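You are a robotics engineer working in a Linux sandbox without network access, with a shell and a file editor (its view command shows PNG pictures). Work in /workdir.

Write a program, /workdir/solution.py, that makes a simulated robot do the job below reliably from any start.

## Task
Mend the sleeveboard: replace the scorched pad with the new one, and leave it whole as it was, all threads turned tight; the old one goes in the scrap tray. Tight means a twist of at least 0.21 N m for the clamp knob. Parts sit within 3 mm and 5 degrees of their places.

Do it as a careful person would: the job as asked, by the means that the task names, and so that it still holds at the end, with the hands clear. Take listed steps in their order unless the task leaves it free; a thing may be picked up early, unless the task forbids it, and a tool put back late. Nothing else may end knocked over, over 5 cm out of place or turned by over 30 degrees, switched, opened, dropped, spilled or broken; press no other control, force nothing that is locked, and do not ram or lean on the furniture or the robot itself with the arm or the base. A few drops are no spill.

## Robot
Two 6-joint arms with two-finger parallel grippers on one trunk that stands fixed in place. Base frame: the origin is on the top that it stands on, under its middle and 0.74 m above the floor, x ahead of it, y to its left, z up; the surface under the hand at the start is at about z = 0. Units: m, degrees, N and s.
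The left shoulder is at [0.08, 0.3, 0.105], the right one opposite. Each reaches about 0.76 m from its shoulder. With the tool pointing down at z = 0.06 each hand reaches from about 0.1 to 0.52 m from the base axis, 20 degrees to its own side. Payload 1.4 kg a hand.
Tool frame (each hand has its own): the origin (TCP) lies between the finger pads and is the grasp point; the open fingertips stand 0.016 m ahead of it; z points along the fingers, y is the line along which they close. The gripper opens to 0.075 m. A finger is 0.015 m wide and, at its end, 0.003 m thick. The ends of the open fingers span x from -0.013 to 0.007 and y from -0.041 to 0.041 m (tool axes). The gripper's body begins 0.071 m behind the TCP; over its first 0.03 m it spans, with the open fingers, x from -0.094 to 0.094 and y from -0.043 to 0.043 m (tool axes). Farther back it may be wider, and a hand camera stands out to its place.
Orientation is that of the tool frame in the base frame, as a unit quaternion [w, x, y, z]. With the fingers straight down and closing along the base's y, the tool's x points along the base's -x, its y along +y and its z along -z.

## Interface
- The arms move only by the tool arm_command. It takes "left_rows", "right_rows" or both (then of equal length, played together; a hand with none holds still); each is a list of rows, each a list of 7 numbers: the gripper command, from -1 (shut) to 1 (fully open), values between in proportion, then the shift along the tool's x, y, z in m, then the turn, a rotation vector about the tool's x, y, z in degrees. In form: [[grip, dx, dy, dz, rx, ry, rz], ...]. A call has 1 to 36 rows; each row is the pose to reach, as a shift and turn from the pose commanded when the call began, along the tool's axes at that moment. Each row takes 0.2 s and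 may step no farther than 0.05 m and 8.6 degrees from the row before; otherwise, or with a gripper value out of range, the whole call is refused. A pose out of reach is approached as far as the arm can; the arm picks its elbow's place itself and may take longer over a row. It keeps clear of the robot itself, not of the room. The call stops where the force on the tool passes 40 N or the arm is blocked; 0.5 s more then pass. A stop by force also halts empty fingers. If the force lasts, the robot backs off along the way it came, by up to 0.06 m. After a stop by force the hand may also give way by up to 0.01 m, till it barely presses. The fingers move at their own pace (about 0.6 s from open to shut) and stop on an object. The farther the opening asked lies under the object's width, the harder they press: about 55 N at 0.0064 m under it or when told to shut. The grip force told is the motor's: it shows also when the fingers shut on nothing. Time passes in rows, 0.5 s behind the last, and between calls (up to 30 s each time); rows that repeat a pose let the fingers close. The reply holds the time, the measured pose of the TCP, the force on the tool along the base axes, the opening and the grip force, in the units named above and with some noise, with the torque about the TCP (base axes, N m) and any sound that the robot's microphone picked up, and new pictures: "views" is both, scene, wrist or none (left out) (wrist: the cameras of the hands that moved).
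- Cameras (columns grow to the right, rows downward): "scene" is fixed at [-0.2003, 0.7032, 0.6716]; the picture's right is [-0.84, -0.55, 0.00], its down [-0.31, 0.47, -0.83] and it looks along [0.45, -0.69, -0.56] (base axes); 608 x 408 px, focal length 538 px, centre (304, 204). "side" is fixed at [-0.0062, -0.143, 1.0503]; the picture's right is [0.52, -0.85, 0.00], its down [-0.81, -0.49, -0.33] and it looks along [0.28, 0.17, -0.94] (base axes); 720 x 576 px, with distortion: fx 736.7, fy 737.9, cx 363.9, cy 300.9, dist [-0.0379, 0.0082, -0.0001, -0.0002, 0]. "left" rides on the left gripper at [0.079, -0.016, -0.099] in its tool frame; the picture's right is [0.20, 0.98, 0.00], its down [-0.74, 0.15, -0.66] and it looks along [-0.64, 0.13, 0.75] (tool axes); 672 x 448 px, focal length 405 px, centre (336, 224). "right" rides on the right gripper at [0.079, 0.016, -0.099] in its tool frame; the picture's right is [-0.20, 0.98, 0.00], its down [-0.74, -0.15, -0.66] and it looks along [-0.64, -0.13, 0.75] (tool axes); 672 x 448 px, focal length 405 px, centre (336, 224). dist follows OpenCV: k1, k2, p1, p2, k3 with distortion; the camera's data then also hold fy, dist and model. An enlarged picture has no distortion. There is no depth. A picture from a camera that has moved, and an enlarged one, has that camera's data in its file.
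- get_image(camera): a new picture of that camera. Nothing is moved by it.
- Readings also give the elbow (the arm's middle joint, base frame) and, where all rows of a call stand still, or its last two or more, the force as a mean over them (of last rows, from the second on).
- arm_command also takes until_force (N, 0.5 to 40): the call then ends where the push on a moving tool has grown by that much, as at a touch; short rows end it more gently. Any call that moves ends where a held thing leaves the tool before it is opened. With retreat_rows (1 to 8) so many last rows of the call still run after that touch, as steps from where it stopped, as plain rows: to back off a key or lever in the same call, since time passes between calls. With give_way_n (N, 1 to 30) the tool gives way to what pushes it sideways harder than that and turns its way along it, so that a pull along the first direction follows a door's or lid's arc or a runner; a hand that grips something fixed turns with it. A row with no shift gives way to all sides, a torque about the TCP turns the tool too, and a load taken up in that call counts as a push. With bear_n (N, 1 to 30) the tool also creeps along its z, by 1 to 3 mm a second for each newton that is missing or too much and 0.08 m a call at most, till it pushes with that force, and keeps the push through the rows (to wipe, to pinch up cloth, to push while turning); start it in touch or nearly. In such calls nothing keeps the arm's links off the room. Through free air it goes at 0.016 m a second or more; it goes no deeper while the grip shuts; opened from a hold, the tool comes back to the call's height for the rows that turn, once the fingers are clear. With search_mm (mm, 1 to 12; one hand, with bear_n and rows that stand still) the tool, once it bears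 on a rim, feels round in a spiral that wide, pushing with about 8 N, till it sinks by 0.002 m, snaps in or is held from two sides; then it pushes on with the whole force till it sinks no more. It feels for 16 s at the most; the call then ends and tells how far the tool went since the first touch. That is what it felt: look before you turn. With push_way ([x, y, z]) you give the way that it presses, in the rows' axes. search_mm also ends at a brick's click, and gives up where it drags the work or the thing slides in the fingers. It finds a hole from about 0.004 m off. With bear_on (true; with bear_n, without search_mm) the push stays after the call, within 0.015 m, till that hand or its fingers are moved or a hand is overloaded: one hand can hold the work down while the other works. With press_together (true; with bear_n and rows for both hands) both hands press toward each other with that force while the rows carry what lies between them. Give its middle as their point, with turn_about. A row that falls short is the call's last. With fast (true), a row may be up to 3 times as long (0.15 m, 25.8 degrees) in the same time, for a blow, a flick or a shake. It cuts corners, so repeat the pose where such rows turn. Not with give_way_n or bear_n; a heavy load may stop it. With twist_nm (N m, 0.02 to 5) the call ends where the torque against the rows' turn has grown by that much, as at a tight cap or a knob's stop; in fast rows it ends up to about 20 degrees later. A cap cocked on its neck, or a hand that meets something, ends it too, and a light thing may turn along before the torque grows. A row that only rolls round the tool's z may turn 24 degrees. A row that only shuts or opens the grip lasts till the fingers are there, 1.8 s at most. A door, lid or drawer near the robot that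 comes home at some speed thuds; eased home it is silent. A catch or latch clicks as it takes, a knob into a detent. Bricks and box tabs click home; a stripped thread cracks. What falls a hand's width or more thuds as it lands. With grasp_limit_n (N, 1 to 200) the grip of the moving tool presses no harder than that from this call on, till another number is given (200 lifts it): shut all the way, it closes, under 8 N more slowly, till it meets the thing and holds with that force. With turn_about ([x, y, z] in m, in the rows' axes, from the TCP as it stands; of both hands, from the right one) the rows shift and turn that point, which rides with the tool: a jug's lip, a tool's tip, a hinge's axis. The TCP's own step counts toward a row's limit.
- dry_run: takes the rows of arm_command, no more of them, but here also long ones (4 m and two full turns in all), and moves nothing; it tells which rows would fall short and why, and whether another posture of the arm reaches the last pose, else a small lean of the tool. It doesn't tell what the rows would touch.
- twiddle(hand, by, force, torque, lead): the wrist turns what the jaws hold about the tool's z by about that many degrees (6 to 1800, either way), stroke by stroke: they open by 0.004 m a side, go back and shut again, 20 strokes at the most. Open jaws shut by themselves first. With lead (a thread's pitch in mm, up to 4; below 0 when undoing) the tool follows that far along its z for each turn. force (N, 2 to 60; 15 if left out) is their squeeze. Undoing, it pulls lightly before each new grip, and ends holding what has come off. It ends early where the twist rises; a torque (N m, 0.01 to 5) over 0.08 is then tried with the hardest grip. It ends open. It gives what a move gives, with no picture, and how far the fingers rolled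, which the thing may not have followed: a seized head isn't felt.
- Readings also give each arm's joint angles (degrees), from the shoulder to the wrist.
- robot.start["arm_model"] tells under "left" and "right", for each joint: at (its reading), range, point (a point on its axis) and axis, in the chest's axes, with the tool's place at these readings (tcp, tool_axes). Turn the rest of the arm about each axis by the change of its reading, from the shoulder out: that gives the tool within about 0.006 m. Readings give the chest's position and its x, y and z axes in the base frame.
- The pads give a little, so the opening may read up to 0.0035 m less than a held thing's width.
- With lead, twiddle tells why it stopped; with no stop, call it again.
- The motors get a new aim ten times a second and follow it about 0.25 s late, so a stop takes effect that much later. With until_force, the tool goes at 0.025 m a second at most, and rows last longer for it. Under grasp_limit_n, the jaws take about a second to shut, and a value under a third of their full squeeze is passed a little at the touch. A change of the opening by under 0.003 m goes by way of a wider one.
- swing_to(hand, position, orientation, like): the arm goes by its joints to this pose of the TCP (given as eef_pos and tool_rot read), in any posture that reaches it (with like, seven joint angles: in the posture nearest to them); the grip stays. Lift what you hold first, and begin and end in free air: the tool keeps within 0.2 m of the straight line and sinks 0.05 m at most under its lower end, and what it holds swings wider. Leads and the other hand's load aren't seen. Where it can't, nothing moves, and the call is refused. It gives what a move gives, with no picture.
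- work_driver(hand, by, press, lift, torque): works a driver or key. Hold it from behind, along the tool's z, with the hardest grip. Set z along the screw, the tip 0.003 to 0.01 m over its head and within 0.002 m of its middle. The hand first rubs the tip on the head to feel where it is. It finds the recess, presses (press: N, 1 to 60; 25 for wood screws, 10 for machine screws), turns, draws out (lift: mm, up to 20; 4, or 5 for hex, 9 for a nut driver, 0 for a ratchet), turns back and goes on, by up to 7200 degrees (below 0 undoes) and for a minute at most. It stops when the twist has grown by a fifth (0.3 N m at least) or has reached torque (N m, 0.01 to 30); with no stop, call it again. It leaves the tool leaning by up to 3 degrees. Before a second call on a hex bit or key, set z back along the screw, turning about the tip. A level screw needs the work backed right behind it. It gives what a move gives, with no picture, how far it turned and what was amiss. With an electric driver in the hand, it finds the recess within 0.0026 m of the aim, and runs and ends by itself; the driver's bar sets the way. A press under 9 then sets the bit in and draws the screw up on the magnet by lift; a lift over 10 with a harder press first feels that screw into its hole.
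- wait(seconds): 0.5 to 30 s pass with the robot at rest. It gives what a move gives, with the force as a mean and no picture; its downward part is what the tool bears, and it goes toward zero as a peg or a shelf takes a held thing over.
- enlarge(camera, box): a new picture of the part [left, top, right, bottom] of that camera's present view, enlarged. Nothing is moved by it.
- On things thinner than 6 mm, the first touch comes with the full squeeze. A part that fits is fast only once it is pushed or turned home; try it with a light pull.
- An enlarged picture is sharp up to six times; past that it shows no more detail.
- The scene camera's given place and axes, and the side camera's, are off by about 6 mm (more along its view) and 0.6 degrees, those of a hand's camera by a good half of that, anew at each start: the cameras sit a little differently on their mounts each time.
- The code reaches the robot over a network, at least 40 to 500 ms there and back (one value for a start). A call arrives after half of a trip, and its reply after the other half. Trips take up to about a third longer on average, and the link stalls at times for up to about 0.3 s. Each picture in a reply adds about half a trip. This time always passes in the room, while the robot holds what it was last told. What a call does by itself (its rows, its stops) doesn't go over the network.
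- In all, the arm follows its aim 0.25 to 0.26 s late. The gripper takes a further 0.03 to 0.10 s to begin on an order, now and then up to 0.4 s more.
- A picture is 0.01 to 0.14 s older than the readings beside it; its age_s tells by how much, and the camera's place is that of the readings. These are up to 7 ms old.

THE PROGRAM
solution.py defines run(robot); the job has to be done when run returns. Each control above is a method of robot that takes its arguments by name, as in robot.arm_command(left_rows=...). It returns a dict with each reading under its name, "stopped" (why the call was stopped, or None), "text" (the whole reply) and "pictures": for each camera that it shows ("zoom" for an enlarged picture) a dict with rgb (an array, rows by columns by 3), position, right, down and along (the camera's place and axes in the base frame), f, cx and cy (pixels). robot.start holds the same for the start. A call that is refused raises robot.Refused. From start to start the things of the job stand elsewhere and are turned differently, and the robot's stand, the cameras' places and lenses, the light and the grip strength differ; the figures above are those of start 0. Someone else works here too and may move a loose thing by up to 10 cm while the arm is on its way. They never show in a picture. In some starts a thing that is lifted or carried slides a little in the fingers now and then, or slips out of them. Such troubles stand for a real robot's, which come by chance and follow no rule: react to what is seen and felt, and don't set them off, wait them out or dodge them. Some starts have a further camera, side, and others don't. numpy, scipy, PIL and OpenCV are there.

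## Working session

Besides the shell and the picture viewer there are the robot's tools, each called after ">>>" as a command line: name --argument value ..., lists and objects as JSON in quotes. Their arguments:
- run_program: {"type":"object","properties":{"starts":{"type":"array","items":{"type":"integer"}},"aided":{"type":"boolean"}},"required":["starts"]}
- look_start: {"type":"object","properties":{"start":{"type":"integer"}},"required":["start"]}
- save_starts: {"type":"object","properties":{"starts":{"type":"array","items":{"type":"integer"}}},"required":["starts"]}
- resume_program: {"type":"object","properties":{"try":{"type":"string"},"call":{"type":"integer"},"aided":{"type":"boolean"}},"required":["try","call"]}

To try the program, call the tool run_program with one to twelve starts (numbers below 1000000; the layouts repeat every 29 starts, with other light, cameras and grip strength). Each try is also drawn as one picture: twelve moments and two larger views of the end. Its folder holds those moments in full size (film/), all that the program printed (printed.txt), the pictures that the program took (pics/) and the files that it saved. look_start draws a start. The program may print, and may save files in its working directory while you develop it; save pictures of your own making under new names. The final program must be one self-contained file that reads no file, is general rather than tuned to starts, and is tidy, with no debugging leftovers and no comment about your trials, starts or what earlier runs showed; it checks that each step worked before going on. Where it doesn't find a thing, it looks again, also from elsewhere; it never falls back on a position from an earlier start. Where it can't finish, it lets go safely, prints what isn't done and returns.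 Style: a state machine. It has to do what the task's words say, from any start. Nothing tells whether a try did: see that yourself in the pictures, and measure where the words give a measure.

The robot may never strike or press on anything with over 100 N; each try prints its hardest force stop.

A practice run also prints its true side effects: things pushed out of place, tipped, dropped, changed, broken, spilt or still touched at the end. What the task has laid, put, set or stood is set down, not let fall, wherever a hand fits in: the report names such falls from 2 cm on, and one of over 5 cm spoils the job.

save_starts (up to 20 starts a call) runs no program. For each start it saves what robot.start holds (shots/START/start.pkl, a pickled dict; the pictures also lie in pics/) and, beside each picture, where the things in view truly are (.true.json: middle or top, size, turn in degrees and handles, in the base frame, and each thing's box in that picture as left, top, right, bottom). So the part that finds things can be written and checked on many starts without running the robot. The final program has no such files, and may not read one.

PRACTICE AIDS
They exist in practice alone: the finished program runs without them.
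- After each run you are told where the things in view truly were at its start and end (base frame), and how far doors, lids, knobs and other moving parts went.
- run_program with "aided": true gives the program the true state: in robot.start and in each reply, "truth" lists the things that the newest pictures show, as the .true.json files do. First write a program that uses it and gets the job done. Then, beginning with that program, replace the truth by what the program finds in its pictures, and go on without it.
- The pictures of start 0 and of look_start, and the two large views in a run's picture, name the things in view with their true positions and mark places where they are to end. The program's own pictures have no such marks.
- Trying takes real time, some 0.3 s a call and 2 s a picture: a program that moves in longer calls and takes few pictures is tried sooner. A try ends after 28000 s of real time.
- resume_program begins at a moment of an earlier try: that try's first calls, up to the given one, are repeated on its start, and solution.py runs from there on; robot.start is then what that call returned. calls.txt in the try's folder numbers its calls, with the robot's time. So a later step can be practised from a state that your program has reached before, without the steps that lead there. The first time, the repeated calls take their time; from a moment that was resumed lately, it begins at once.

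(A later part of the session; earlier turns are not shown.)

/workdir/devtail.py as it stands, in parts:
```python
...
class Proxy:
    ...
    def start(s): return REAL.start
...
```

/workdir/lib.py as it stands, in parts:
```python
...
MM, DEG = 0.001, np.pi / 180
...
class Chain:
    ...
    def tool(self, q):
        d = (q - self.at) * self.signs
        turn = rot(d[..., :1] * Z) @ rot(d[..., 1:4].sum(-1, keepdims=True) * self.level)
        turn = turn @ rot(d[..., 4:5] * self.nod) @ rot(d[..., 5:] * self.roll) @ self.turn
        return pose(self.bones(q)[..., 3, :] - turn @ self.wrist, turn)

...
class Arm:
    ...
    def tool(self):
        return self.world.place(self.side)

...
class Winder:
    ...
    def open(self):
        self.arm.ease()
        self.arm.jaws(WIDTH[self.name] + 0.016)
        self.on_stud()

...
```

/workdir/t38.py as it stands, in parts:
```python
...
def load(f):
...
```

```bash
cd /workdir; cat src/85_knobs.py src/88_job.py
```

```text
# ---------------------------------------------------------------- turning a knob

FREE_RISE = STUD_TOP - PLATE_TOP
NEAR_SEAT = 0.0025
PULL = 0.003
TURN_GRIP, TWIST_GRIP = 30, 45
SEATING_TWIST, TIGHT_TWIST = 0.25, 0.5
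TURNED = spread(np.array([0.1, 0.1, 0.5]), np.array([0.05, 0.05, 0.01]))


class Winder:
    """Turns a knob on its stud, stroke by stroke between two yaws. Rise is the knob's height over its seat."""

    def __init__(self, hands, arm, name, grasp):
        self.hands, self.world, self.arm, self.name, self.grasp = hands, hands.world, arm, name, grasp
        cost, self.low, self.high = hands.plan.strokes(arm, name, self.world.place("frame") @ SEATS[name], grasp[None])[:, 0]
        if not np.isfinite(cost):
            raise Trouble(f"the {arm.side} hand has no room to turn the {name}")
        self.rise = 0.0

    def tool(self, yaw, rise):
        return self.world.place("frame") @ SEATS[self.name] @ flat(z=rise, yaw=yaw) @ self.grasp

    def yaw(self):
        yaw, middle = yaw_of(inv(self.world.place("frame")) @ self.arm.tool @ inv(self.grasp)), (self.low + self.high) / 2
        return middle + wrap(yaw - middle)

    def swing(self, to, step, pitch=0.0, push=0.0, **options):
        """Carries the hand round the stud; tells whether it went unhindered. Where the arm can't follow, strokes shrink."""
        arm, start = self.arm, self.yaw()
        yaws = np.linspace(start, to, int(abs(to - start) / step) + 2)[1:]
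        rise = lambda yaw: np.clip(self.rise + (yaw - start) / (2 * np.pi) * pitch, 0, FREE_RISE)
        done = arm.play(arm.joints(self.tool(yaws, rise(yaws) - push)), not pitch, fast=bool(step > 8 * DEG), **options)
        self.rise = rise(self.yaw())
        if not done and arm.stopped == "out of reach":
            self.low, self.high = (self.low, self.yaw() - 5 * DEG) if to > start else (self.yaw() + 5 * DEG, self.high)
            if self.high - self.low < 30 * DEG:
                raise Trouble(f"the {arm.side} hand has no room to turn the {self.name}")
            return True
        return done

    def turn(self, to, push=0.0):
        """Turns the knob along its thread; tells whether it got there, or whether the twist rose before."""
        step = (7 if self.rise > NEAR_SEAT else 4.5) * DEG
        return self.swing(to, step, PITCH, push, twist_nm=SEATING_TWIST)

    def twist_by_steps(self, to):
        """Turns on in small steps with a firm grip and gives the twist after each, while the fingers stay on the knob."""
        arm, way = self.arm, np.sign(to - self.yaw())
        arm.jaws(0, TWIST_GRIP)
        for yaw in np.arange(self.yaw(), to, way * 2 * DEG)[1:]:
            moved = arm.play(arm.joints(self.tool(np.array([yaw, yaw]), self.rise)), free=False)
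            if not moved or np.linalg.norm((arm.tool - self.tool(self.yaw(), self.rise))[:2, 3]) > 0.005:
                return
            yield -way * arm.torque[2]

    def shut(self):
        self.arm.jaws(0, TURN_GRIP)
        if not self.hands.holds(self.arm, self.name):
            raise Trouble(f"the fingers did not close on the {self.name}")

    def on_stud(self):
        self.world.put(self.name, "frame", SEATS[self.name] @ flat(z=self.rise), TURNED)

    def open(self):
        self.arm.ease()
        self.arm.jaws(WIDTH[self.name] + 0.016)
        self.on_stud()

    def measure(self):
        """Looks at the board, and at how high the knob stands."""
        self.hands.sight(self.arm, self.name, "frame")
        self.rise = max(0.0, self.world.local(self.name)[2, 3] - PLATE_TOP)

    def begin(self, yaw):
        """Puts the open fingers round the knob."""
        self.rise = self.world.local(self.name)[2, 3] - PLATE_TOP
        self.on_stud()
        self.hands.hover(self.arm, self.name, flat(yaw=yaw) @ self.grasp)
        self.hands.descend(self.arm, self.name, flat(yaw=yaw) @ self.grasp)
        self.measure()

    def regrip(self, yaw):
        """Opens the fingers and takes them back for the next stroke."""
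        self.open()
        if not self.swing(yaw, 20 * DEG):
            raise Snag(self.arm, self.arm.tool, self.arm.stopped)
        self.measure()
        self.arm.reach(self.tool(self.yaw(), self.rise), 0.0012)

    def comes_off(self):
        """Pulls at the knob with a few newtons, and keeps hold of it if it follows."""
        arm, start = self.arm, self.arm.tool
        arm.straight(above(arm, start, 0.0065), 0.002, free=False)
        if arm.tool[2, 3] - start[2, 3] < 0.002:
            arm.straight(start, 0.003, free=False)
            return False
        self.world.put(self.name, arm.side, inv(self.grasp), in_hand(inv(self.grasp), GRIPPED))
        arm.jaws(0)
        return True

    def loosen(self):
        """Breaks a tight knob loose."""
        twists = []
        for twist_now in self.twist_by_steps(self.high):
            twists.append(twist_now)
            if len(twists) > 4 and max(twists[-2:]) < SEATING_TWIST:
                return

    def undo(self):
        """Turns the knob off its stud and lifts it. At the thread's upper end it comes away only under a pull."""
        self.begin(self.low)
        for _ in range(int(4000 * DEG / (self.high - self.low))):
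            self.shut()
            if not self.turn(self.high, -PULL * (self.rise > NEAR_SEAT)) and self.rise < NEAR_SEAT:
                self.loosen()
            if self.rise > FREE_RISE - NEAR_SEAT and self.comes_off():
                self.hands.rise(self.arm, 0.016)
                self.hands.check_hold(self.arm, "frame")
                return
            self.regrip(self.low)
        raise Trouble(f"the {self.name} does not come off")

    def start_thread(self):
        """Sets the held knob on its stud and turns it till a light pull shows that the thread has taken."""
        hands, arm = self.hands, self.arm
        for peck in PECKS[:6] / 2:
            tool = lambda rise: shifted(self.tool(self.high, rise), (*peck, 0))
            hands.go(arm, above(arm, tool(0), LIFT[self.name]), 0.002)
            for gap in (0.009, 0.003):
                hands.aim(arm)
                self.grasp = inv(self.world.local(self.name))
                arm.reach(tool(FREE_RISE + gap), 0.0005, step=0.003)
            if hands.lower(arm, tool(FREE_RISE - PUSH)) > PUSH + 0.003:
                raise Trouble(f"something is in the way under the {self.name}")
            self.rise = FREE_RISE - 0.0006
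            self.on_stud()
            arm.jaws(0, TURN_GRIP)
            self.turn(self.low, push=0.002)
            if not self.comes_off():
                self.open()
                hands.rise(arm, 0.02)
                return self.measure()
        raise Trouble(f"the thread of the {self.name} does not take")

    def twist_up(self):
        """Tells whether the twist goes on rising up to its mark, which allows for the joints' friction."""
        twists = [0.0]
        for twist_now in self.twist_by_steps(self.low):
            twists.append(twist_now)
            if min(twists[-2:]) > TIGHT_TWIST:
                return True
            if len(twists) > 12 and max(twists[-3:]) < 0.6 * SEATING_TWIST:
                break
        return False

    def screw_down(self):
        """One stroke down the thread; tells whether the knob is tight at its end."""
        for _ in range(3):
            if self.yaw() < self.low + 10 * DEG or self.turn(self.low):
                break
            if self.twist_up():
                return True
        return False

    def tighten(self):
        """Runs the knob down till the twist rises, and turns it tight."""
        self.begin(self.high)
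        for _ in range(int(4000 * DEG / (self.high - self.low))):
            self.shut()
            if self.screw_down():
                self.open()
                self.hands.rise(self.arm, LIFT[self.name])
                return self.measure()
            self.regrip(self.high)
        raise Trouble(f"the {self.name} does not get tight")


# ---------------------------------------------------------------- the job

MISHAPS = 30
SNAG, VAIN_SEARCH = 2, 5


class Job:
    """The state machine. Each state does one step, checks it and gives the next state."""

    def __init__(self, robot):
        self.robot, self.hands = robot, Hands(robot)
        self.world, self.plan = self.hands.world, self.hands.plan
        self.mishaps, self.tight, self.kept_hold = 0, set(), False
        self.surveys = [self.find_board, self.calibrate]
        for name, (x, y) in {"frame": (0.2, 0), "tray": (0.4, 0), "new pad": (0.3, 0.3)}.items():
            self.world.put(name, LOST, flat(x, y), spread(1, 1))
        for name in ("old pad", *SMALL):
            self.world.put(name, "frame", SEATS[name], spread(0.25, 0.15))

    def run(self):
        state = self.rise
        while state:
            state = self.step(state)

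    def step(self, state):
        try:
            return state()
        except (Trouble, self.robot.Refused) as trouble:
            print(f"Trouble: {trouble}.")
            self.mishaps += SNAG if isinstance(trouble, Snag) else 1
            return self.recover if self.mishaps < MISHAPS else self.give_up

    def rise(self):
        for arm in self.hands.arms:
            self.hands.rise(arm, 0.05)
            arm.reach(lookout(arm, 0), 0.01, step=0.025)
            self.hands.rest(arm)
        return self.choose

    def choose(self):
        """The next state: first what is not known, then the next step; a hand lays aside what that step has no use for."""
        if self.surveys:
            return self.surveys[0]
        for name in ("frame", "tray", *PADS, *SMALL):
            if not self.world.known(name):
                return partial(self.search, name)
        state, name = self.next_step()
        for arm in self.hands.arms:
            if arm.held not in (None, name):
                return partial(self.put_aside, arm)
        return partial(state, name) if name else state

    def next_step(self):
        """The step that is due, from where the parts are, and the part that it concerns."""
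        on_board = self.world.children("frame")
        self.tight &= set(on_board)
        if "old pad" in on_board or not {"new pad", "plate"} <= set(on_board):
            for knob in KNOBS:
                if knob in on_board:
                    return self.undo_knob, knob
            if "plate" in on_board:
                return self.remove_part, "plate"
        if self.world.parents["old pad"] != "tray":
            return self.scrap_part, "old pad"
        for name in ("new pad", *SMALL):
            if name not in on_board:
                return self.fit_knob if name in KNOBS else self.fit_part, name
        for knob in KNOBS:
            if knob not in self.tight:
                return self.tighten_knob, knob
        return self.inspect, None

    def find_board(self):
        eyes = self.hands.eyes
        for arm in self.hands.lookouts("frame"):
            if eyes.find([*eyes.overviews(), eyes.view(arm.side)], "frame"):
                self.surveys = [self.calibrate]
                return self.choose
        raise Trouble("the sleeveboard is nowhere to be seen")

    def calibrate(self):
        """Each hand looks at the board from several postures, which shows its joints' errors, and at the table."""
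        hands = self.hands
        if not self.world.known("frame"):
            return self.find_board
        for arm in hands.nearest_arms("frame"):
            out = self.world.place("frame")[:2, 3] - arm.chain.foot[:2]
            hands.go(arm, lookout(arm, arm.outward * np.arctan2(out[1], out[0]) / DEG), 0.01)
            hands.sight(arm, "frame")
            for roll in (0, -70, 70):
                tool = self.plan.vantage(arm, "frame", roll * DEG)
                if tool is not None:
                    hands.go(arm, tool, 0.008)
                    hands.sight(arm, "frame")
            for outward, roll in ((-35, 0), (0, 0), (10, -95 * arm.outward), (REST, 0)):
                hands.go(arm, lookout(arm, outward, roll), 0.01)
                hands.look(arm, "frame")
        self.surveys = []
        return self.choose

    def search(self, name):
        if not self.hands.search(name):
            self.mishaps += VAIN_SEARCH
            raise Trouble(f"the {name} is nowhere to be seen")
        return self.choose

    def winder(self, knob):
        """A winder with the arm and the grasp that turn this knob best."""
        grasps, against = grasps_of(knob)
        seat = self.world.place("frame") @ SEATS[knob]
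        costs = np.array([self.plan.strokes(arm, knob, seat, grasps)[0] + against for arm in self.hands.arms])
        a, k = np.unravel_index(costs.argmin(), costs.shape)
        return Winder(self.hands, self.hands.arms[a], knob, grasps[k])

    def put_aside(self, arm):
        spot = self.hands.destination(arm, self.plan.onto_table(arm.held))
        if spot is None:
            raise Trouble(f"there is no place to put the {arm.held} down")
        self.hands.lay(arm, spot)
        return self.choose

    def fetch(self, name, goal):
        """Takes a thing in a hand that can bring it to its goal; gives that arm and the pose that the thing is to get.

        Where need be, one hand puts it down for the other. A thing that is still held after a trouble is kept for one
        more try, and taken anew for the next.
        """
        hands = self.hands
        arm = next((arm for arm in hands.arms if arm.held == name), None)
        keep = self.kept_hold = arm is not None and not self.kept_hold
        for _ in range(5):
            if arm is None:
                arm, grasp, between = self.plan.transfer(name, goal)
                hands.take(arm, name, grasp)
                keep, self.kept_hold = True, False
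                if between is not None:
                    hands.lay(arm, between)
            if arm.held and keep and hands.destination(arm, goal) is not None:
                return arm, hands.destination(arm, goal)
            if arm.held:
                self.put_aside(arm)
            arm = None
        raise Trouble(f"the {name} does not get within reach of its place")

    def undo_knob(self, knob):
        self.winder(knob).undo()
        return self.choose

    def remove_part(self, name):
        self.fetch(name, self.plan.onto_table(name))
        return self.choose

    def scrap_part(self, name):
        tray = self.world.place("tray")
        arm, place = self.fetch(name, self.plan.onto(name, tray @ IN_TRAY))
        self.hands.lay(arm, inv(tray) @ place, "tray")
        if self.world.parents[name] != "tray":
            raise Trouble(f"the {name} does not lie in the tray")
        return self.choose

    def fit_part(self, name):
        arm, _ = self.fetch(name, self.plan.onto(name, (self.world.place("frame") @ SEATS[name])[None]))
        self.hands.slip_on(arm)
        return self.choose

    def fit_knob(self, knob):
        arm, _ = self.fetch(knob, self.plan.onto_stud(knob, self.world.place("frame") @ SEATS[knob]))
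        Winder(self.hands, arm, knob, inv(self.world.local(knob))).start_thread()
        return self.choose

    def tighten_knob(self, knob):
        winder = self.winder(knob)
        winder.tighten()
        if winder.rise > NEAR_SEAT:
            raise Trouble(f"the {knob} binds above its seat")
        self.tight.add(knob)
        return self.choose

    def inspect(self):
        """A last look at the board with its parts, and at the old pad in the tray."""
        for name in ("frame", "tray", "old pad"):
            self.hands.sight(self.hands.visit(name) or self.hands.nearest_arms(name)[0], name)
        if not self.hands.in_tray("old pad"):
            self.world.attach("old pad", None)
            raise Trouble("the old pad does not lie in the tray")
        return self.retire

    def retire(self):
        for arm in self.hands.arms:
            self.hands.rest(arm)
        print("The sleeveboard is mended.")
        return None

    def recover(self):
        """Notes what the hands still hold, and gets them clear of the work."""
        hands = self.hands
        for arm in hands.arms:
            arm.pause()
            arm.ease()
            if arm.held and not hands.holds(arm, arm.held):
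                hands.dropped.add(arm.held)
                self.world.forget(arm.held)
            if not arm.held and arm.grip < -0.99:
                arm.jaws(arm.opening + 0.016 if arm.opening > 0.02 else OPEN)
            if arm.tool[2, 3] < 0.16:
                hands.withdraw(arm, min(0.05, 0.165 - arm.tool[2, 3]))
        return self.choose

    def free_hand(self, arm):
        if arm.held:
            self.put_aside(arm)

    def give_up(self):
        """Lays down what the hands hold, takes them away and tells what is not done."""
        steps = [self.recover]
        for arm in self.hands.arms:
            steps += [partial(self.free_hand, arm), self.recover] * 3 + [partial(self.hands.rest, arm)]
        for step in steps:
            try:
                step()
            except (Trouble, self.robot.Refused) as trouble:
                print(f"Trouble: {trouble}.")
        places = {"old pad": "tray", **dict.fromkeys(("new pad", *SMALL), "frame")}
        undone = [f"the {name} is not in its place" for name, place in places.items() if self.world.parents[name] != place]
        undone += [f"the {knob} is not tightened" for knob in KNOBS if knob not in self.tight]
        print("Not done: " + "; ".join(undone or ["the last check"]) + ".")
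        return None


def run(robot):
    Job(robot).run()
```

```bash
cd /workdir; cat show.sh; cat devtail.py | head -120; . ./show.sh; show runs/027_start222 660 700 220
```

```text
show () 
{ 
    grep -v '^$' $1/printed.txt | awk -v a=$2 -v b=$3 '{ if (match($0,/^\[[0-9]+/)) c=substr($0,2,RLENGTH-1)+0; if (c>=a && c<=b) print }' | sed 's/ cpu [0-9.]*$//; s/  */ /g' | cut -c1-${4:-170}
}
ctx () 
{ 
    grep -v '^$' runs/$1/printed.txt | grep -v -E 'jaws|STATE choose' | grep -m1 -B$3 -A$4 "$2" | sed 's/ cpu [0-9.]*$//; s/  */ /g' | cut -c1-${5:-150}
}
# dev instrumentation: logging against truth, pickling for resume
import pickle,time,os,json,sys
import lib
from lib import *
tilt_of=lambda T:np.arccos(np.clip(T[2,2],-1,1))
REAL=None;TRUTH={};CALLS=[0];CLOCK=[0.];LAST=[None];T0=time.time()
class Proxy:
    def __getstate__(s): return {}
    @property
    def start(s): return REAL.start
    @property
    def Refused(s): return REAL.Refused
    def __getattr__(s,k):
        if k.startswith('__'): raise AttributeError(k)
        def call(**kw):
            CALLS[0]+=1;r=getattr(REAL,k)(**kw);CLOCK[0]=r.get('clock',CLOCK[0]);LAST[0]=r
            if r.get('truth'):
                got={}
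                for t in r['truth']:
                    if 'centre' in t and not any(u['centre']==t['centre'] for u in got.get(t['name'],[])): got.setdefault(t['name'],[]).append(t)
                TRUTH.clear();TRUTH.update(got)
            if k=='arm_command':
                tx=r['text']
                if r['stopped'] or any(w in tx for w in('reach','short','sound','Sound','heard','thud','click','crack','left the','leaves')): log('   !!',' | '.join(l for l in tx.split('\n') if any(w in l for w in('stopped','reach','short','ound','heard','thud','click','crack','left the','leaves')))[:260])
            return r
        return call
def log(*a): print('[%d %.0fs]'%(CALLS[0],CLOCK[0]),*a,flush=True)
TN={'frame':('sleeveboard frame',(0,0,.06)),'old pad':('scorched pad',(-.0975,0,.008)),'new pad':('new pad',(-.0975,0,.008)),'plate':('clamp plate',(0,0,.006)),'tray':('scrap tray',(0,0,.0125)),KNOBS[0]:('clamp knob',(0,0,.009)),KNOBS[1]:('clamp knob',(0,0,.009))}
def err(W,n):
    tn,off=TN[n]
    if tn not in TRUTH: return ''
    T=W.place(n);p=carry(T,off);t=min(TRUTH[tn],key=lambda t:np.linalg.norm(p-t['centre']))
    d=(p-t['centre'])*1e3;dy=wrap(yaw_of(T)-t.get('yaw',0)*DEG)/DEG
    if n in('plate','tray'): dy=(dy+90)%180-90
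    return 'err %.1f %.1f %.1f yaw %.1f tilt %.1f/%s'%(*d,0 if n in KNOBS else dy,tilt_of(T)/DEG,t.get('tilt'))
FITS=[];OBS=[]
_fit=lib.fit_shape
def fit_shape2(*a,**k):
    f=_fit(*a,**k);f.shape=a[1];f.others=a[4] if len(a)>4 else ();FITS.append(f);return f
lib.fit_shape=fit_shape2
_track=Eyes.track
def track(s,view,name,*aa):
    FITS.clear();W=s.world;b=inv(W.place(view.camera))@W.place(name);t=time.process_time();r=_track(s,view,name,*aa);d=untwist(inv(b)@inv(W.place(view.camera))@W.place(name))
    if r is not None: log('  track',view.camera[:-7],name,r,' '.join('%.2f/%d'%(f.share,f.n) for f in (FITS[:2]+([max(FITS[2:],key=lambda f:f.share)] if FITS[2:] else []))),'moved %.1fmm %.1fdeg'%(np.linalg.norm(d[:3])*1e3,np.linalg.norm(d[3:])/DEG),err(W,name),'%.1fs'%(time.process_time()-t))
    if r and view.camera[:-7] in W.arms:
        A=W.arms[view.camera[:-7]];f=max(FITS,key=lambda f:f.share);OBS.append(dict(call=CALLS[0],side=A.side,name=name,q=A.q,slack=A.slack,T=f.T,info=f.information,pull=f.pull,share=f.share,n=f.n,truth=dict(TRUTH),parent=W.parents[name],mount=W.local(view.camera),held=A.held));pickle.dump((OBS,{k:a.chain for k,a in W.arms.items()}),open('obs.pkl','wb'))
    if r is not None and (r is False or max(f.share for f in FITS)<(.5 if name in KNOBS else .7)):
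        import vt;os.makedirs('dbg',exist_ok=True);cv2.imwrite('dbg/%04d_%s_%s.jpg'%(CALLS[0],view.camera[:-7],name.replace(' ','')),vt.draw(view.picture,FITS[:1],tag=name))
    return r
Eyes.track=track
def wrapm(cls,m,fmt=None):
    f=getattr(cls,m)
    def g(s,*a,**k):
        t=time.process_time();r=f(s,*a,**k)
        log(' ',m,*[x if isinstance(x,str) else x.side for x in a if isinstance(x,(str,Arm))],fmt(s,a,r) if fmt else '','cpu %.1f'%(time.process_time()-t));return r
    setattr(cls,m,g)
wrapm(Eyes,'find',lambda s,a,r:'%s %s'%(r,err(s.world,a[1]) if r else ''))
wrapm(Hands,'travel',lambda s,a,r:'to %s off %.1f'%((a[1][:3,3]*1e3).round(),a[0].off(a[1])*1e3))
wrapm(Hands,'lower',lambda s,a,r:'left %.1f side %s F %s'%(r*1e3,((a[0].tool[:2,3]-a[1][:2,3])*1e3).round(1),a[0].force))
wrapm(Arm,'jaws',lambda s,a,r:'%s %.1f'%(s.side,s.opening*1e3))
wrapm(Planner,'transfer',lambda s,a,r:'%s x %.0f lean %.0f %s'%(r[0].side,r[1][0,3]*1e3,np.arccos(min(1,-r[1][2,2]))/DEG,'RELAY' if r[2] is not None else ''))
wrapm(Winder,'swing',lambda s,a,r:'%s yaw %.0f (%.0f..%.0f) rise %.2f off %s F %s T %s'%(r,s.yaw()/DEG,s.low/DEG,s.high/DEG,s.rise*1e3,(untwist(inv(s.tool(s.yaw(),s.rise))@s.arm.tool)[:3]*1e3).round(1),s.arm.force,s.arm.torque))
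wrapm(Winder,'measure',lambda s,a,r:'rise %.2f true %s'%(s.rise*1e3,[t['centre'][2] for t in TRUTH.get('clamp knob',[])]))
wrapm(World,'doubt_between',lambda s,a,r:'%.1f'%(r*1e3))
wrapm(Hands,'note_support',lambda s,a,r:str(s.world.parents[a[0]]))
wrapm(Winder,'twist_up',lambda s,a,r:'%s yaw %.0f T %s'%(r,s.yaw()/DEG,TW[-9:]))
TW=[]
wrapm(Winder,'comes_off',lambda s,a,r:'%s F %s'%(r,s.arm.force))
SENDS=[];_send=Arm.send
def send(s,aims,passed=(),**o):
    a0,q0=s.aim.copy(),s.q.copy();r=_send(s,aims,passed,**o);TW.append(round(float(s.torque[2]),2));SENDS.append(dict(call=CALLS[0],side=s.side,aim0=a0,q0=q0,aims=np.array(aims),q=s.q,aim=s.aim,o=o,held=s.held,F=s.force,T=s.torque,ok=r,caller=[f.name for f in __import__('traceback').extract_stack()[-7:-1]]));return r
Arm.send=send
def dump_map(J,tag):
    E=J.hands.eyes;h=J.plan.heights();im=np.dstack([E.bare/np.maximum(E.seen,1e-3)*(E.seen>.08),np.clip(h/.14,0,1),E.seen])*255
    os.makedirs('dbg',exist_ok=True);cv2.imwrite('dbg/map_%s.png'%tag,cv2.resize(np.ascontiguousarray(im.transpose(1,0,2)[::-1,::-1]).astype(np.uint8),None,fx=2,fy=2,interpolation=0))
_step=Job.step
STOP=[None]
def step(s,state):
    nm=getattr(state,'__name__',None) or state.func.__name__+' '+str([getattr(a,'held',a) for a in state.args])
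    log('STATE',nm,'wall %.0f'%(time.time()-T0));os.makedirs('st',exist_ok=True)
    pickle.dump((s,state),open('st/%d.pkl'%CALLS[0],'wb'))
    if STOP[0] and STOP[0](nm): dump_map(s,'end');return None
    return _step(s,state)
Job.step=step
def begin(robot,resume=None,stop=None):
    global REAL;REAL=robot;STOP[0]=stop
    if resume:
        J,state=pickle.load(open(resume,'rb'));CALLS[0]=int(os.path.basename(resume)[:-4]);return J,state
    J=Job(Proxy());return J,J.rise
def go(robot,resume=None,stop=None):
    J,state=begin(robot,resume,stop)
    try:
        while state: state=J.step(state)
    finally:
        pickle.dump(SENDS,open('sends.pkl','wb'));dump_map(J,'end');log('END wall %.0f'%(time.time()-T0),[(a.error/DEG).round(1) for a in J.hands.arms])
    return J
# ---- injected drops (dev only)
import random as _r
DROP=dict(p=0.,left=0,armed={},rng=_r.Random(0),parts=None)
def arm_drop(arm,name):
    DROP['armed'].pop(arm.side,None)
    if DROP['left']>0 and (DROP['parts'] is None or name in DROP['parts']) and DROP['rng'].random()<DROP['p']: DROP['armed'][arm.side]=DROP['rng'].uniform(.02,.25)
_to=Hands.take_over
def take_over(s,arm,name): _to(s,arm,name);arm_drop(arm,name)
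Hands.take_over=take_over
_co=Winder.comes_off
def comes_off(s):
    r=_co(s)
    if r and __import__('traceback').extract_stack()[-2].name=='undo': arm_drop(s.arm,s.name)
    return r
Winder.comes_off=comes_off
_play=Arm.play
def play(s,path,free=True,**o):
    d=DROP['armed'].get(s.side)
    if d is None or not s.held or s.grip>-.99: return _play(s,path,free,**o)
    run=np.cumsum(np.linalg.norm(np.diff(s.tool_at(np.vstack([s.angles,path]))[:,:3,3],axis=0),axis=1))
    if run[-1]<d: DROP['armed'][s.side]=d-run[-1];return _play(s,path,free,**o)
    del DROP['armed'][s.side];DROP['left']-=1;name=s.held
    _play(s,path[:np.searchsorted(run,d)+1],free,**o);at=s.world.place(name)[:3,3]
    s.jaws(WIDTH[name]+.008);s.pause();s.jaws(0);s.pause();got={}
[661 1320s] track right first knob True 0.73/37 0.73/37 moved 2.5mm 3.3deg err 0.2 1.0 -1.8 yaw 0.0 tilt 3.3/0 0.2s
[664 1331s] travel right to [ 211. -150. 160.] off 1.3
[666 1332s] track right first knob True 0.91/38 0.91/37 moved 0.4mm 1.9deg err -1.5 3.2 -1.5 yaw 0.0 tilt 2.3/3 0.2s
[668 1334s] track right frame True 0.38/328 0.44/362 0.81/445 moved 67.5mm 1.7deg err -3.0 2.2 0.7 yaw 0.7 tilt 0.3/0 14.0s
[668 1334s] doubt_between right frame 0.5
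[676 1362s] track right first knob True 0.80/37 0.78/38 moved 0.1mm 0.7deg err -1.5 2.6 -0.9 yaw 0.0 tilt 0.9/1 0.2s
[678 1363s] track right frame True 0.78/320 0.79/320 0.79/319 moved 1.6mm 0.4deg err -3.4 2.0 0.7 yaw 0.7 tilt 0.3/0 9.4s
[678 1363s] doubt_between right frame 0.4
[683 1380s] lower right left 1.5 side [-0.1 0.6] F [-0.9 3.4 4.6]
[684 1381s] jaws right 30.5
[686 1394s] swing True yaw 369 (360..605) rise 5.58 off [-0.7 -0.1 1.1] F [4. 1.5 1. ] T [-0.22 0.31 0.06]
[688 1396s] jaws right 31.0
[688 1396s] comes_off True F [-1.7 3.2 2.6]
Trouble: the right hand does not get to its place.
[693 1412s] STATE recover wall 1914
[698 1418s] STATE choose wall 1920
[698 1418s] STATE fit_knob ['first knob'] wall 1920
```

```bash
cd /workdir; . ./show.sh; show runs/027_start222 600 661 200; show runs/027_start222 698 740 200; grep -h "comes_off" runs/02[2-7]*/printed.txt | wc -l
```

```text
[600 1230s] travel right to [322. -62. 95.] off 1.1
[604 1231s] track right first knob True 0.95/59 0.94/59 moved 23.2mm 1.8deg err 0.4 5.2 -0.1 yaw 0.0 tilt 0.0/0 0.3s
[604 1231s] track side first knob True 0.97/64 0.97/64 moved 3.3mm 0.3deg err 0.9 2.4 0.3 yaw 0.0 tilt 0.0/0 0.2s
[604 1231s] find first knob True err 0.9 2.4 0.3 yaw 0.0 tilt 0.0/0
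[605 1237s] travel right to [308. -8. 93.] off 0.8
[607 1238s] track right first knob True 0.94/55 0.94/54 moved 2.6mm 0.9deg err 0.8 2.7 0.3 yaw 0.0 tilt 0.0/0 0.3s
[607 1238s] note_support first knob None
[607 1238s] STATE choose wall 1645
[607 1238s] STATE fit_knob ['first knob'] wall 1645
[607 1238s] transfer first knob right x 1 lean 0 
[608 1240s] jaws right 46.7
[609 1242s] travel right to [279. -12. 46.] off 0.8
[611 1243s] track right first knob True 0.82/56 0.83/56 moved 2.7mm 0.5deg err 0.7 2.7 0.2 yaw 0.0 tilt 0.0/0 0.3s
[611 1243s] track right frame True 0.53/54 0.56/53 0.79/41 moved 63.8mm 0.4deg err 20.7 -58.5 0.1 yaw -0.8 tilt 0.3/0 2.4s
[617 1254s] lower right left 0.2 side [-0.1 -1.2] F [ 0.4 -0.2 2.7]
[619 1257s] jaws right 30.5
[621 1261s] jaws right 38.8
[623 1263s] jaws right 0.0
[627 1264s] DROPPED first knob from [278. -11. 24.] -> [([277.0, -12.0, 9.0], 0), ([249.0, -315.0, 9.0], 0)]
Trouble: the right hand could not be lifted: stopped: the held thing left the tool.
[627 1264s] STATE recover wall 1673
[632 1271s] jaws right 75.1
[633 1274s] STATE choose wall 1677
[633 1274s] STATE search ['first knob'] wall 1677
[635 1274s] track side first knob True 0.99/63 0.99/63 moved 12.2mm 0.0deg err 0.9 2.6 0.0 yaw 0.0 tilt 0.0/0 0.2s
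[635 1274s] find first knob True err 0.9 2.6 0.0 yaw 0.0 tilt 0.0/0
[636 1280s] travel right to [310. -58. 124.] off 1.8
[640 1282s] track right first knob True 0.97/57 0.97/57 moved 6.0mm 2.1deg err 0.9 5.5 -0.0 yaw 0.0 tilt 0.0/0 0.3s
[640 1282s] track side first knob True 0.98/64 0.98/64 moved 2.6mm 0.0deg err 0.7 3.2 0.2 yaw 0.0 tilt 0.0/0 0.2s
[640 1282s] find first knob True err 0.7 3.2 0.2 yaw 0.0 tilt 0.0/0
[641 1288s] travel right to [309. -35. 92.] off 2.1
[643 1289s] track right first knob True 0.89/59 0.89/59 moved 1.0mm 0.3deg err 0.7 3.4 0.2 yaw 0.0 tilt 0.0/0 0.3s
[643 1289s] note_support first knob None
[643 1289s] STATE choose wall 1712
[643 1289s] STATE fit_knob ['first knob'] wall 1713
[643 1289s] transfer first knob right x -1 lean 0 
[644 1291s] jaws right 47.1
[649 1302s] travel right to [277. -7. 46.] off 1.0
[651 1304s] track right frame True 0.74/49 0.72/50 0.72/49 moved 3.3mm 0.5deg err 20.8 -59.5 0.2 yaw -0.8 tilt 0.3/0 3.1s
[651 1304s] track right first knob True 0.94/56 0.95/55 moved 3.0mm 0.4deg err 0.8 2.2 -1.0 yaw 0.0 tilt 0.0/0 0.3s
[657 1315s] lower right left -0.2 side [-0.3 -0.6] F [-0.2 0.3 2.5]
[658 1316s] jaws right 30.6
[661 1320s] track right first knob True 0.73/37 0.73/37 moved 2.5mm 3.3deg err 0.2 1.0 -1.8 yaw 0.0 tilt 3.3/0 0.2s
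[698 1418s] STATE choose wall 1920
[698 1418s] STATE fit_knob ['first knob'] wall 1920
[704 1426s] travel right to [187. -85. 160.] off 3.4
[706 1427s] track right first knob True 0.43/34 0.77/40 moved 7.9mm 0.8deg err 0.2 2.9 -0.7 yaw 0.0 tilt 1.5/3 0.2s
[708 1429s] track right frame False 0.05/323 0.07/299 0.09/383 moved 0.0mm 0.0deg err 31.6 30.0 -8.3 yaw -35.3 tilt 0.3/4 11.5s
[708 1429s] doubt_between right frame 2.2
[710 1429s] track scene frame False 0.23/305 0.22/299 0.37/221 moved 0.0mm 0.0deg err 30.6 29.0 -8.3 yaw -35.3 tilt 0.3/4 10.2s
Trouble: the frame is not seen where it was.
[710 1429s] STATE recover wall 2044
[714 1456s] STATE choose wall 2059
[714 1456s] STATE search ['frame'] wall 2059
[716 1456s] find frame False 
[721 1476s] travel right to [ 240. -426. 187.] off 8.8
[722 1482s] travel left to [135. 93. 187.] off 1.7
[726 1484s] find frame False 
[727 1495s] travel left to [267. 225. 187.] off 1.6
[731 1497s] find frame False 
[732 1507s] travel left to [240. 174. 187.] off 3.6
[736 1509s] find frame False 
[737 1515s] travel left to [267. 375. 187.] off 0.7
319
```

```bash
cd /workdir; sed -n 680,700p runs/027_start222/calls.txt | cut -c1-400; ls runs/027_start222/pics | tail -5
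```

```text
680 1376.1 s arm_command
681 1377.4 s arm_command
682 1378.7 s arm_command
683 1380.0 s arm_command
684 1381.4 s arm_command
685 1392.5 s arm_command
686 1393.6 s arm_command
687 1395.2 s arm_command
688 1396.1 s arm_command
689 1404.4 s arm_command
690 1408.0 s arm_command
691 1409.3 s arm_command
692 1410.6 s arm_command
693 1411.9 s arm_command
694 1413.1 s wait
695 1414.0 s arm_command
696 1415.2 s wait
697 1416.1 s arm_command
698 1417.9 s arm_command
699 1419.3 s arm_command
700 1420.6 s arm_command
996_scene.png
997_side.json
997_side.png
999_left.json
999_left.png
```

```bash
cd /workdir; cat > t44.py <<'E'
import pickle,glob,sys,numpy as np
import lib
from lib import *
st=pickle.load(open('shots/0/start.pkl','rb'))
rows=[]
for d in sorted(glob.glob('runs/02[2467]_*')):
    try: S=pickle.load(open(d+'/sends.pkl','rb'));ch=pickle.load(open(d+'/obs.pkl','rb'))[1]
    except Exception as e: continue
    prev=False
    for i,s in enumerate(S):
        c=s['caller']
        is_=('comes_off' in c and 'straight' in c)
        if is_ and not prev:
            C=ch[s['side']]
            z=lambda q:C.tool(q)[2,3]*1e3
            nxt=S[i+1]['caller'] if i+1<len(S) else []
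            res='comes_off' in nxt and 'jaws' in nxt
            rows.append((d[5:],s['call'],'undo' if 'undo' in c else 'start',res,z(s['q'])-z(s['q0']),z(s['aim'])-z(s['aim0']),z(s['aim'])-z(s['q']),s['F'][2],S[i-1]['F'][2]))
        prev=is_
for kind in('undo','start'):
  for res in(False,True):
    r=[x for x in rows if x[2]==kind and x[3]==res]
    print(kind,res,len(r),'rise',np.sort([round(x[4],1) for x in r]))
    print('   F',np.percentile([x[7] for x in r],[0,10,50,90,100]) if r else '')
for x in rows:
    if x[2]=='start' and (x[3] or x[4]>1.2): print(x[:4],np.round(x[4:],1))
E
OMP_NUM_THREADS=1 python t44.py
```

```text
undo False 126 rise [-0.4 -0.3 -0.3 -0.3 -0.2 -0.2 -0.1 -0.1 -0.1 -0.1 -0.1 -0.1 -0.1 -0.1
 -0.1 -0.1 -0.1 -0.1 -0.1 -0.1  0.   0.   0.   0.   0.   0.   0.   0.
  0.   0.   0.   0.   0.   0.   0.   0.   0.   0.   0.   0.   0.   0.
  0.   0.   0.   0.   0.   0.1  0.1  0.1  0.1  0.1  0.1  0.1  0.1  0.1
  0.1  0.1  0.1  0.1  0.1  0.1  0.1  0.1  0.1  0.2  0.2  0.2  0.2  0.2
  0.2  0.2  0.2  0.2  0.2  0.2  0.2  0.2  0.2  0.2  0.2  0.2  0.2  0.3
  0.3  0.3  0.3  0.3  0.3  0.3  0.3  0.3  0.3  0.3  0.3  0.3  0.3  0.3
  0.3  0.3  0.3  0.3  0.3  0.3  0.4  0.4  0.4  0.4  0.4  0.4  0.4  0.4
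  0.4  0.4  0.4  0.4  0.5  0.5  0.5  0.5  0.5  0.5  0.5  0.5  0.7  0.8]
   F [-13.1 -10.1  -8.   -5.6  -0.2]
undo True 58 rise [ 4.   4.3  4.4  4.4  4.5  4.8  4.8  4.9  4.9  4.9  5.   5.   5.1  5.2
  5.2  5.3  5.3  5.3  5.3  5.8  5.8  6.   6.1  6.1  6.1  6.1  6.2  6.5
  6.7  6.7  6.9  6.9  7.1  7.1  7.3  7.4  7.7  7.7  7.9  7.9  7.9  8.1
  8.1  8.2  8.3  8.3  8.4  8.6  8.6  8.6  8.6  8.8  8.9  9.2  9.4 10.
 10.1 11.5]
   F [-4.6  -2.86 -2.2  -1.57 -1.  ]
start False 96 rise [-0.3 -0.3 -0.2 -0.2 -0.2 -0.2 -0.2 -0.2 -0.2 -0.1 -0.1 -0.1 -0.1 -0.1
 -0.1 -0.1 -0.1 -0.1 -0.1  0.   0.   0.   0.   0.   0.   0.   0.   0.
  0.   0.   0.   0.   0.1  0.1  0.1  0.1  0.1  0.1  0.1  0.1  0.1  0.1
  0.1  0.1  0.1  0.1  0.2  0.2  0.2  0.2  0.2  0.2  0.2  0.2  0.2  0.2
  0.2  0.2  0.2  0.2  0.2  0.2  0.2  0.2  0.3  0.3  0.3  0.3  0.3  0.3
  0.3  0.3  0.3  0.3  0.3  0.3  0.3  0.4  0.4  0.4  0.4  0.4  0.4  0.4
  0.5  0.5  0.5  0.5  0.5  0.5  0.5  0.6  0.6  0.6  0.7  0.7]
   F [-13.7  -10.05  -7.55  -5.55  -1.5 ]
start True 39 rise [3.8 4.  4.1 4.1 5.  5.  5.1 5.1 5.1 5.2 5.2 5.2 5.4 5.4 5.5 5.5 5.5 5.5
 5.5 5.5 5.6 5.7 5.7 5.7 5.8 5.8 6.  6.  6.1 6.1 6.2 6.5 6.6 6.7 6.7 6.8
 6.8 6.8 9.8]
   F [-3.2 -2.9 -2.2 -1.3  0.7]
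('022_start108', 501, 'start', True) [ 6.6 10.7  3.1 -1.8  3. ]
('022_start108', 527, 'start', True) [ 9.8 11.6  0.8 -2.3  2.2]
('027_start212', 159, 'start', True) [ 5.   4.7  1.6 -3.1 -1.3]
('027_start212', 268, 'start', True) [ 6.8  7.5  0.6 -0.8  2.3]
('027_start213', 169, 'start', True) [ 5.5  7.5  1.6 -2.9  1.3]
('027_start213', 288, 'start', True) [ 5.1  9.8  3.1 -2.6  1.5]
('027_start213', 621, 'start', True) [ 5.8 13.   2.2 -2.5  4.8]
('027_start213', 648, 'start', True) [ 5.2 13.2  3.3 -2.7  3.5]
('027_start213', 672, 'start', True) [ 4.1 13.4  4.5 -2.4  3.9]
('027_start213', 691, 'start', True) [ 6.2 13.8  2.8 -1.3  3.6]
('027_start213', 714, 'start', True) [ 5.1 13.4  4.2 -2.3  3.8]
('027_start213', 742, 'start', True) [ 6.7 13.2  2.4 -2.2  4.1]
('027_start213', 768, 'start', True) [ 6.1 13.8  3.3 -1.2  3.8]
('027_start213', 796, 'start', True) [ 3.8 13.   3.  -2.6  5.8]
('027_start213', 825, 'start', True) [ 4.1 13.1  3.9 -2.2  4. ]
('027_start213', 854, 'start', True) [ 5.7 13.3  3.1 -2.3  3.9]
('027_start213', 878, 'start', True) [ 5.5 13.   3.9 -1.5  3.3]
('027_start213', 904, 'start', True) [ 5.6 13.3  3.9 -2.3  3.4]
('027_start214', 165, 'start', True) [ 5.4  5.   1.  -2.2  1.9]
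('027_start214', 274, 'start', True) [ 6.8  7.5  1.  -2.9  1.4]
('027_start215', 165, 'start', True) [ 5.5  8.1  2.5 -2.   1.4]
('027_start215', 285, 'start', True) [ 6.5 10.2  3.3 -2.1  1.1]
('027_start216', 154, 'start', True) [ 6.1  4.2  0.3 -1.9  0.3]
('027_start216', 266, 'start', True) [ 5.2  9.9  7.1 -1.3  3. ]
('027_start217', 168, 'start', True) [ 5.5  6.   1.3 -2.4  1.4]
('027_start217', 272, 'start', True) [ 5.5  7.   2.3 -2.9 -0.2]
('027_start218', 171, 'start', True) [ 5.2  6.1  2.  -1.6  0.4]
('027_start218', 285, 'start', True) [ 5.1  8.8  6.3 -1.9  0.2]
('027_start219', 165, 'start', True) [ 5.8  7.7  1.6 -2.7  1. ]
('027_start219', 268, 'start', True) [ 6.   7.9  1.6 -2.1  1.3]
('027_start220', 166, 'start', True) [ 5.4  8.5  2.6 -2.1  1.1]
('027_start220', 278, 'start', True) [ 6.  12.2  4.1 -3.   1.8]
('027_start221', 167, 'start', True) [ 6.8  6.4  1.  -2.   0.8]
('027_start221', 281, 'start', True) [ 5.   6.7  1.9 -2.1  0.2]
('027_start222', 159, 'start', True) [ 5.5  7.5  1.8 -3.2  1.7]
('027_start222', 262, 'start', True) [ 4.   6.9  3.3 -1.6  0.6]
('027_start222', 687, 'start', True) [ 6.7 12.2  7.9  0.7  1. ]
('027_start223', 163, 'start', True) [ 5.7  3.8  1.  -1.7 -2.2]
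('027_start223', 273, 'start', True) [ 5.7  6.6  1.5 -2.7  1.6]
```

```bash
cd /workdir; cat > t45.py <<'E'
import pickle,sys,numpy as np
from lib import *
np.set_printoptions(linewidth=200,suppress=True,precision=1)
d=sys.argv[1];a,b=map(int,sys.argv[2:4])
S=pickle.load(open(d+'/sends.pkl','rb'));ch=pickle.load(open(d+'/obs.pkl','rb'))[1]
for s in S:
    if a<=s['call']<=b:
        C=ch[s['side']]
        print(s['call'],s['side'],s['caller'][-4:],len(s['aims']),s['ok'],'held',s['held'],'\n   q',s['q']/DEG,'lag',(s['aim']-s['q'])/DEG,'tcp',C.tool(s['q'])[:3,3]*1e3,'aim',C.tool(s['aim'])[:3,3]*1e3,'F',s['F'],s['T'].round(2)*10)
E
OMP_NUM_THREADS=1 python t45.py runs/027_start222 681 704; grep -n "truly\|side effect\|out of place" runs/027_start222/printed.txt | head
```

```text
681 right ['lower', 'straight', 'play', 'play'] 3 True held first knob 
   q [  70.6   -9.4  109.9   76.1   86.6 -101.2] lag [ 0.2 -0.  -0.2 -0.   0.3  0.7] tcp [174.9 -73.8 138. ] aim [175.3 -73.6 139.2] F [0.8 1.8 2.9] [-2.3  1.2  0.1]
682 right ['lower', 'straight', 'play', 'play'] 3 True held first knob 
   q [  70.7   -9.2  109.9   76.1   86.8 -101. ] lag [ 0.   0.6  0.2 -0.4  0.1  0.6] tcp [174.7 -73.8 137.6] aim [175.3 -73.1 134.4] F [ 0.7 -0.3  3.9] [0.8 1.8 0.3]
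683 right ['lower', 'straight', 'play', 'play'] 3 True held first knob 
   q [  70.4   -9.5  110.    76.    86.8 -100.9] lag [-0.5 -0.   0.3 -0.5  0.1  0.5] tcp [176.2 -74.9 138.1] aim [178.6 -75.4 137. ] F [-0.9  3.4  4.6] [-4.   1.9  0.4]
684 right ['fit_knob', 'start_thread', 'g', 'jaws'] 1 True held None 
   q [  70.3   -9.6  110.1   75.9   86.8 -100.9] lag [-0.5  0.1  0.2 -0.4  0.1  0.5] tcp [176.2 -74.9 138.1] aim [178.6 -75.4 137. ] F [-0.8  3.1  5.8] [-3.8  1.3 -0.3]
685 right ['g', 'swing', 'play', 'play'] 36 True held None 
   q [ 52.9 -11.3 111.6  77.   88.3 117.2] lag [ 0.3 -0.6 -0.   0.8 -0.9  0.5] tcp [176.7 -72.7 141.5] aim [171.7 -73.3 144.4] F [4.  0.9 1.8] [-1.1  2.3  0.7]
686 right ['g', 'swing', 'play', 'play'] 2 True held None 
   q [ 53.1 -11.9 112.   76.7  88.1 117.6] lag [ 0.8 -0.8  0.2  1.3 -1.1  0.1] tcp [175.1 -72.9 142.2] aim [165.6 -74.8 144.6] F [4.  1.5 1. ] [-2.2  3.1  0.6]
687 right ['comes_off', 'straight', 'play', 'play'] 5 True held None 
   q [ 51.2 -27.4 124.5  66.3  84.3 116.3] lag [-0.7 -0.3 -0.3 -3.3  0.8 -0.4] tcp [164.  -81.9 148.9] aim [177.  -74.3 156.8] F [-1.6  2.3  0.7] [-3.6  5.2  0.1]
688 right ['g', 'comes_off', 'g', 'jaws'] 1 True held first knob 
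   q [ 51.  -27.5 124.5  66.2  84.2 116.2] lag [-0.6 -0.3 -0.4 -3.2  1.  -0.3] tcp [164.2 -81.8 148.9] aim [177.  -74.3 156.8] F [-1.7  3.2  2.6] [-4.7  5.7 -0.4]
690 right ['g', 'travel', 'play', 'play'] 36 True held first knob 
   q [  70.2   -7.4  106.    81.7   85.8 -100. ] lag [ 0.6 -0.6 -2.3  0.7  0.2 -0.9] tcp [171.7 -81.1 146.5] aim [171.7 -74.7 159.3] F [ 3.5 -2.8 -7.7] [ 4.9  0.5 -0.8]
691 right ['reach', 'straight', 'play', 'play'] 3 True held first knob 
   q [  70.4   -7.5  106.    81.4   86.3 -100.5] lag [ 0.7 -1.9 -3.5  0.1  0.6 -1. ] tcp [172.7 -79.8 147.3] aim [175.4 -68.3 172. ] F [  3.8  -1.3 -13.1] [ 3.5  0.1 -0.3]
692 right ['reach', 'straight', 'play', 'play'] 3 True held first knob 
   q [  70.6   -7.5  105.8   81.8   86.5 -101.2] lag [ 0.7 -2.4 -3.9  0.5  0.6 -0.6] tcp [172.3 -80.  148. ] aim [174.5 -69.9 176.4] F [  3.1  -1.4 -15.3] [ 2.3 -1.3 -0.4]
693 right ['reach', 'straight', 'play', 'play'] 3 True held first knob 
   q [  70.7   -7.6  105.8   81.6   86.5 -101.2] lag [ 0.6 -2.9 -4.4 -0.2  0.6  0.2] tcp [172.3 -78.9 148.7] aim [175.9 -66.  181.7] F [  2.5   0.1 -16.1] [ 1.  -1.9 -0.1]
695 left ['step', 'step', 'recover', 'ease'] 1 True held None 
   q [-33.4  -4.8  94.6  85.6  91.5   3. ] lag [ 0.1  0.2 -0.5  0.4  0.  -0. ] tcp [240.7 421.6 185.9] aim [241.1 421.4 187.1] F [ 0.1 -0.3  0.2] [-0.3  0.  -0.2]
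697 right ['step', 'step', 'recover', 'ease'] 1 True held first knob 
   q [  70.7   -7.6  105.8   81.5   86.4 -101.1] lag [ 0.4 -2.  -3.2  0.   0.5 -0. ] tcp [171.9 -78.9 148.4] aim [174.9 -69.4 171.9] F [  3.2   1.8 -11.9] [ 2.1 -0.9  0.6]
698 right ['withdraw', 'straight', 'play', 'play'] 6 True held first knob 
   q [  71.8   -8.7  105.4   82.4   86.4 -100.8] lag [-0.  -3.2 -4.8  0.8  1.2  0.3] tcp [166.7 -79.8 154.9] aim [172.9 -72.5 191.1] F [  1.7   0.5 -19.2] [ 0.9 -1.7  0.7]
699 right ['reach', 'straight', 'play', 'play'] 3 True held first knob 
   q [  70.2   -9.4  106.3   82.2   85.8 -111.7] lag [-0.5 -2.9 -3.2 -0.5  1.3 -0.2] tcp [170.6 -76.7 153.5] aim [179.4 -69.5 182. ] F [  1.5   3.6 -14.1] [ 0.  -1.1  0.2]
700 right ['reach', 'straight', 'play', 'play'] 3 True held first knob 
   q [  69.8   -9.5  106.2   82.2   85.8 -111.5] lag [-0.3 -3.3 -4.7 -0.7  1.8  0.5] tcp [172.2 -77.4 153.9] aim [183.5 -66.7 192.2] F [ -0.6   0.8 -19.1] [-0.1 -1.5  0.2]
701 right ['reach', 'straight', 'play', 'play'] 3 True held first knob 
   q [  69.9  -10.   106.1   82.2   85.9 -111.4] lag [-0.5 -3.2 -5.1 -1.   2.1  0.4] tcp [172.  -77.8 156.5] aim [185.4 -65.7 197.2] F [  0.1   4.6 -17.7] [-1.  -2.1  0.4]
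702 right ['reach', 'straight', 'play', 'play'] 3 True held first knob 
   q [  69.8  -10.1  105.8   82.4   86.  -111.4] lag [-0.3 -3.2 -5.2 -1.5  2.4  0.5] tcp [172.8 -78.  158. ] aim [187.3 -64.1 200.5] F [ -0.8  -0.6 -19.8] [-0.5 -1.4  0.3]
703 right ['reach', 'straight', 'play', 'play'] 3 True held first knob 
   q [  69.8  -10.3  105.8   82.4   86.  -111.4] lag [-0.3 -3.1 -5.5 -1.8  2.8  0.5] tcp [172.9 -78.  158.8] aim [188.9 -62.3 202.8] F [ -1.5   0.3 -19.3] [-1.1 -1.2  0.3]
704 right ['reach', 'straight', 'play', 'play'] 3 True held first knob 
   q [  69.8  -10.1  105.6   82.4   86.1 -111.4] lag [-0.3 -1.9 -5.6 -2.1  3.   0.5] tcp [173.5 -77.1 159.2] aim [191.3 -58.5 198.9] F [ -2.   -5.4 -21.7] [-1.4 -1.8  0.5]
```

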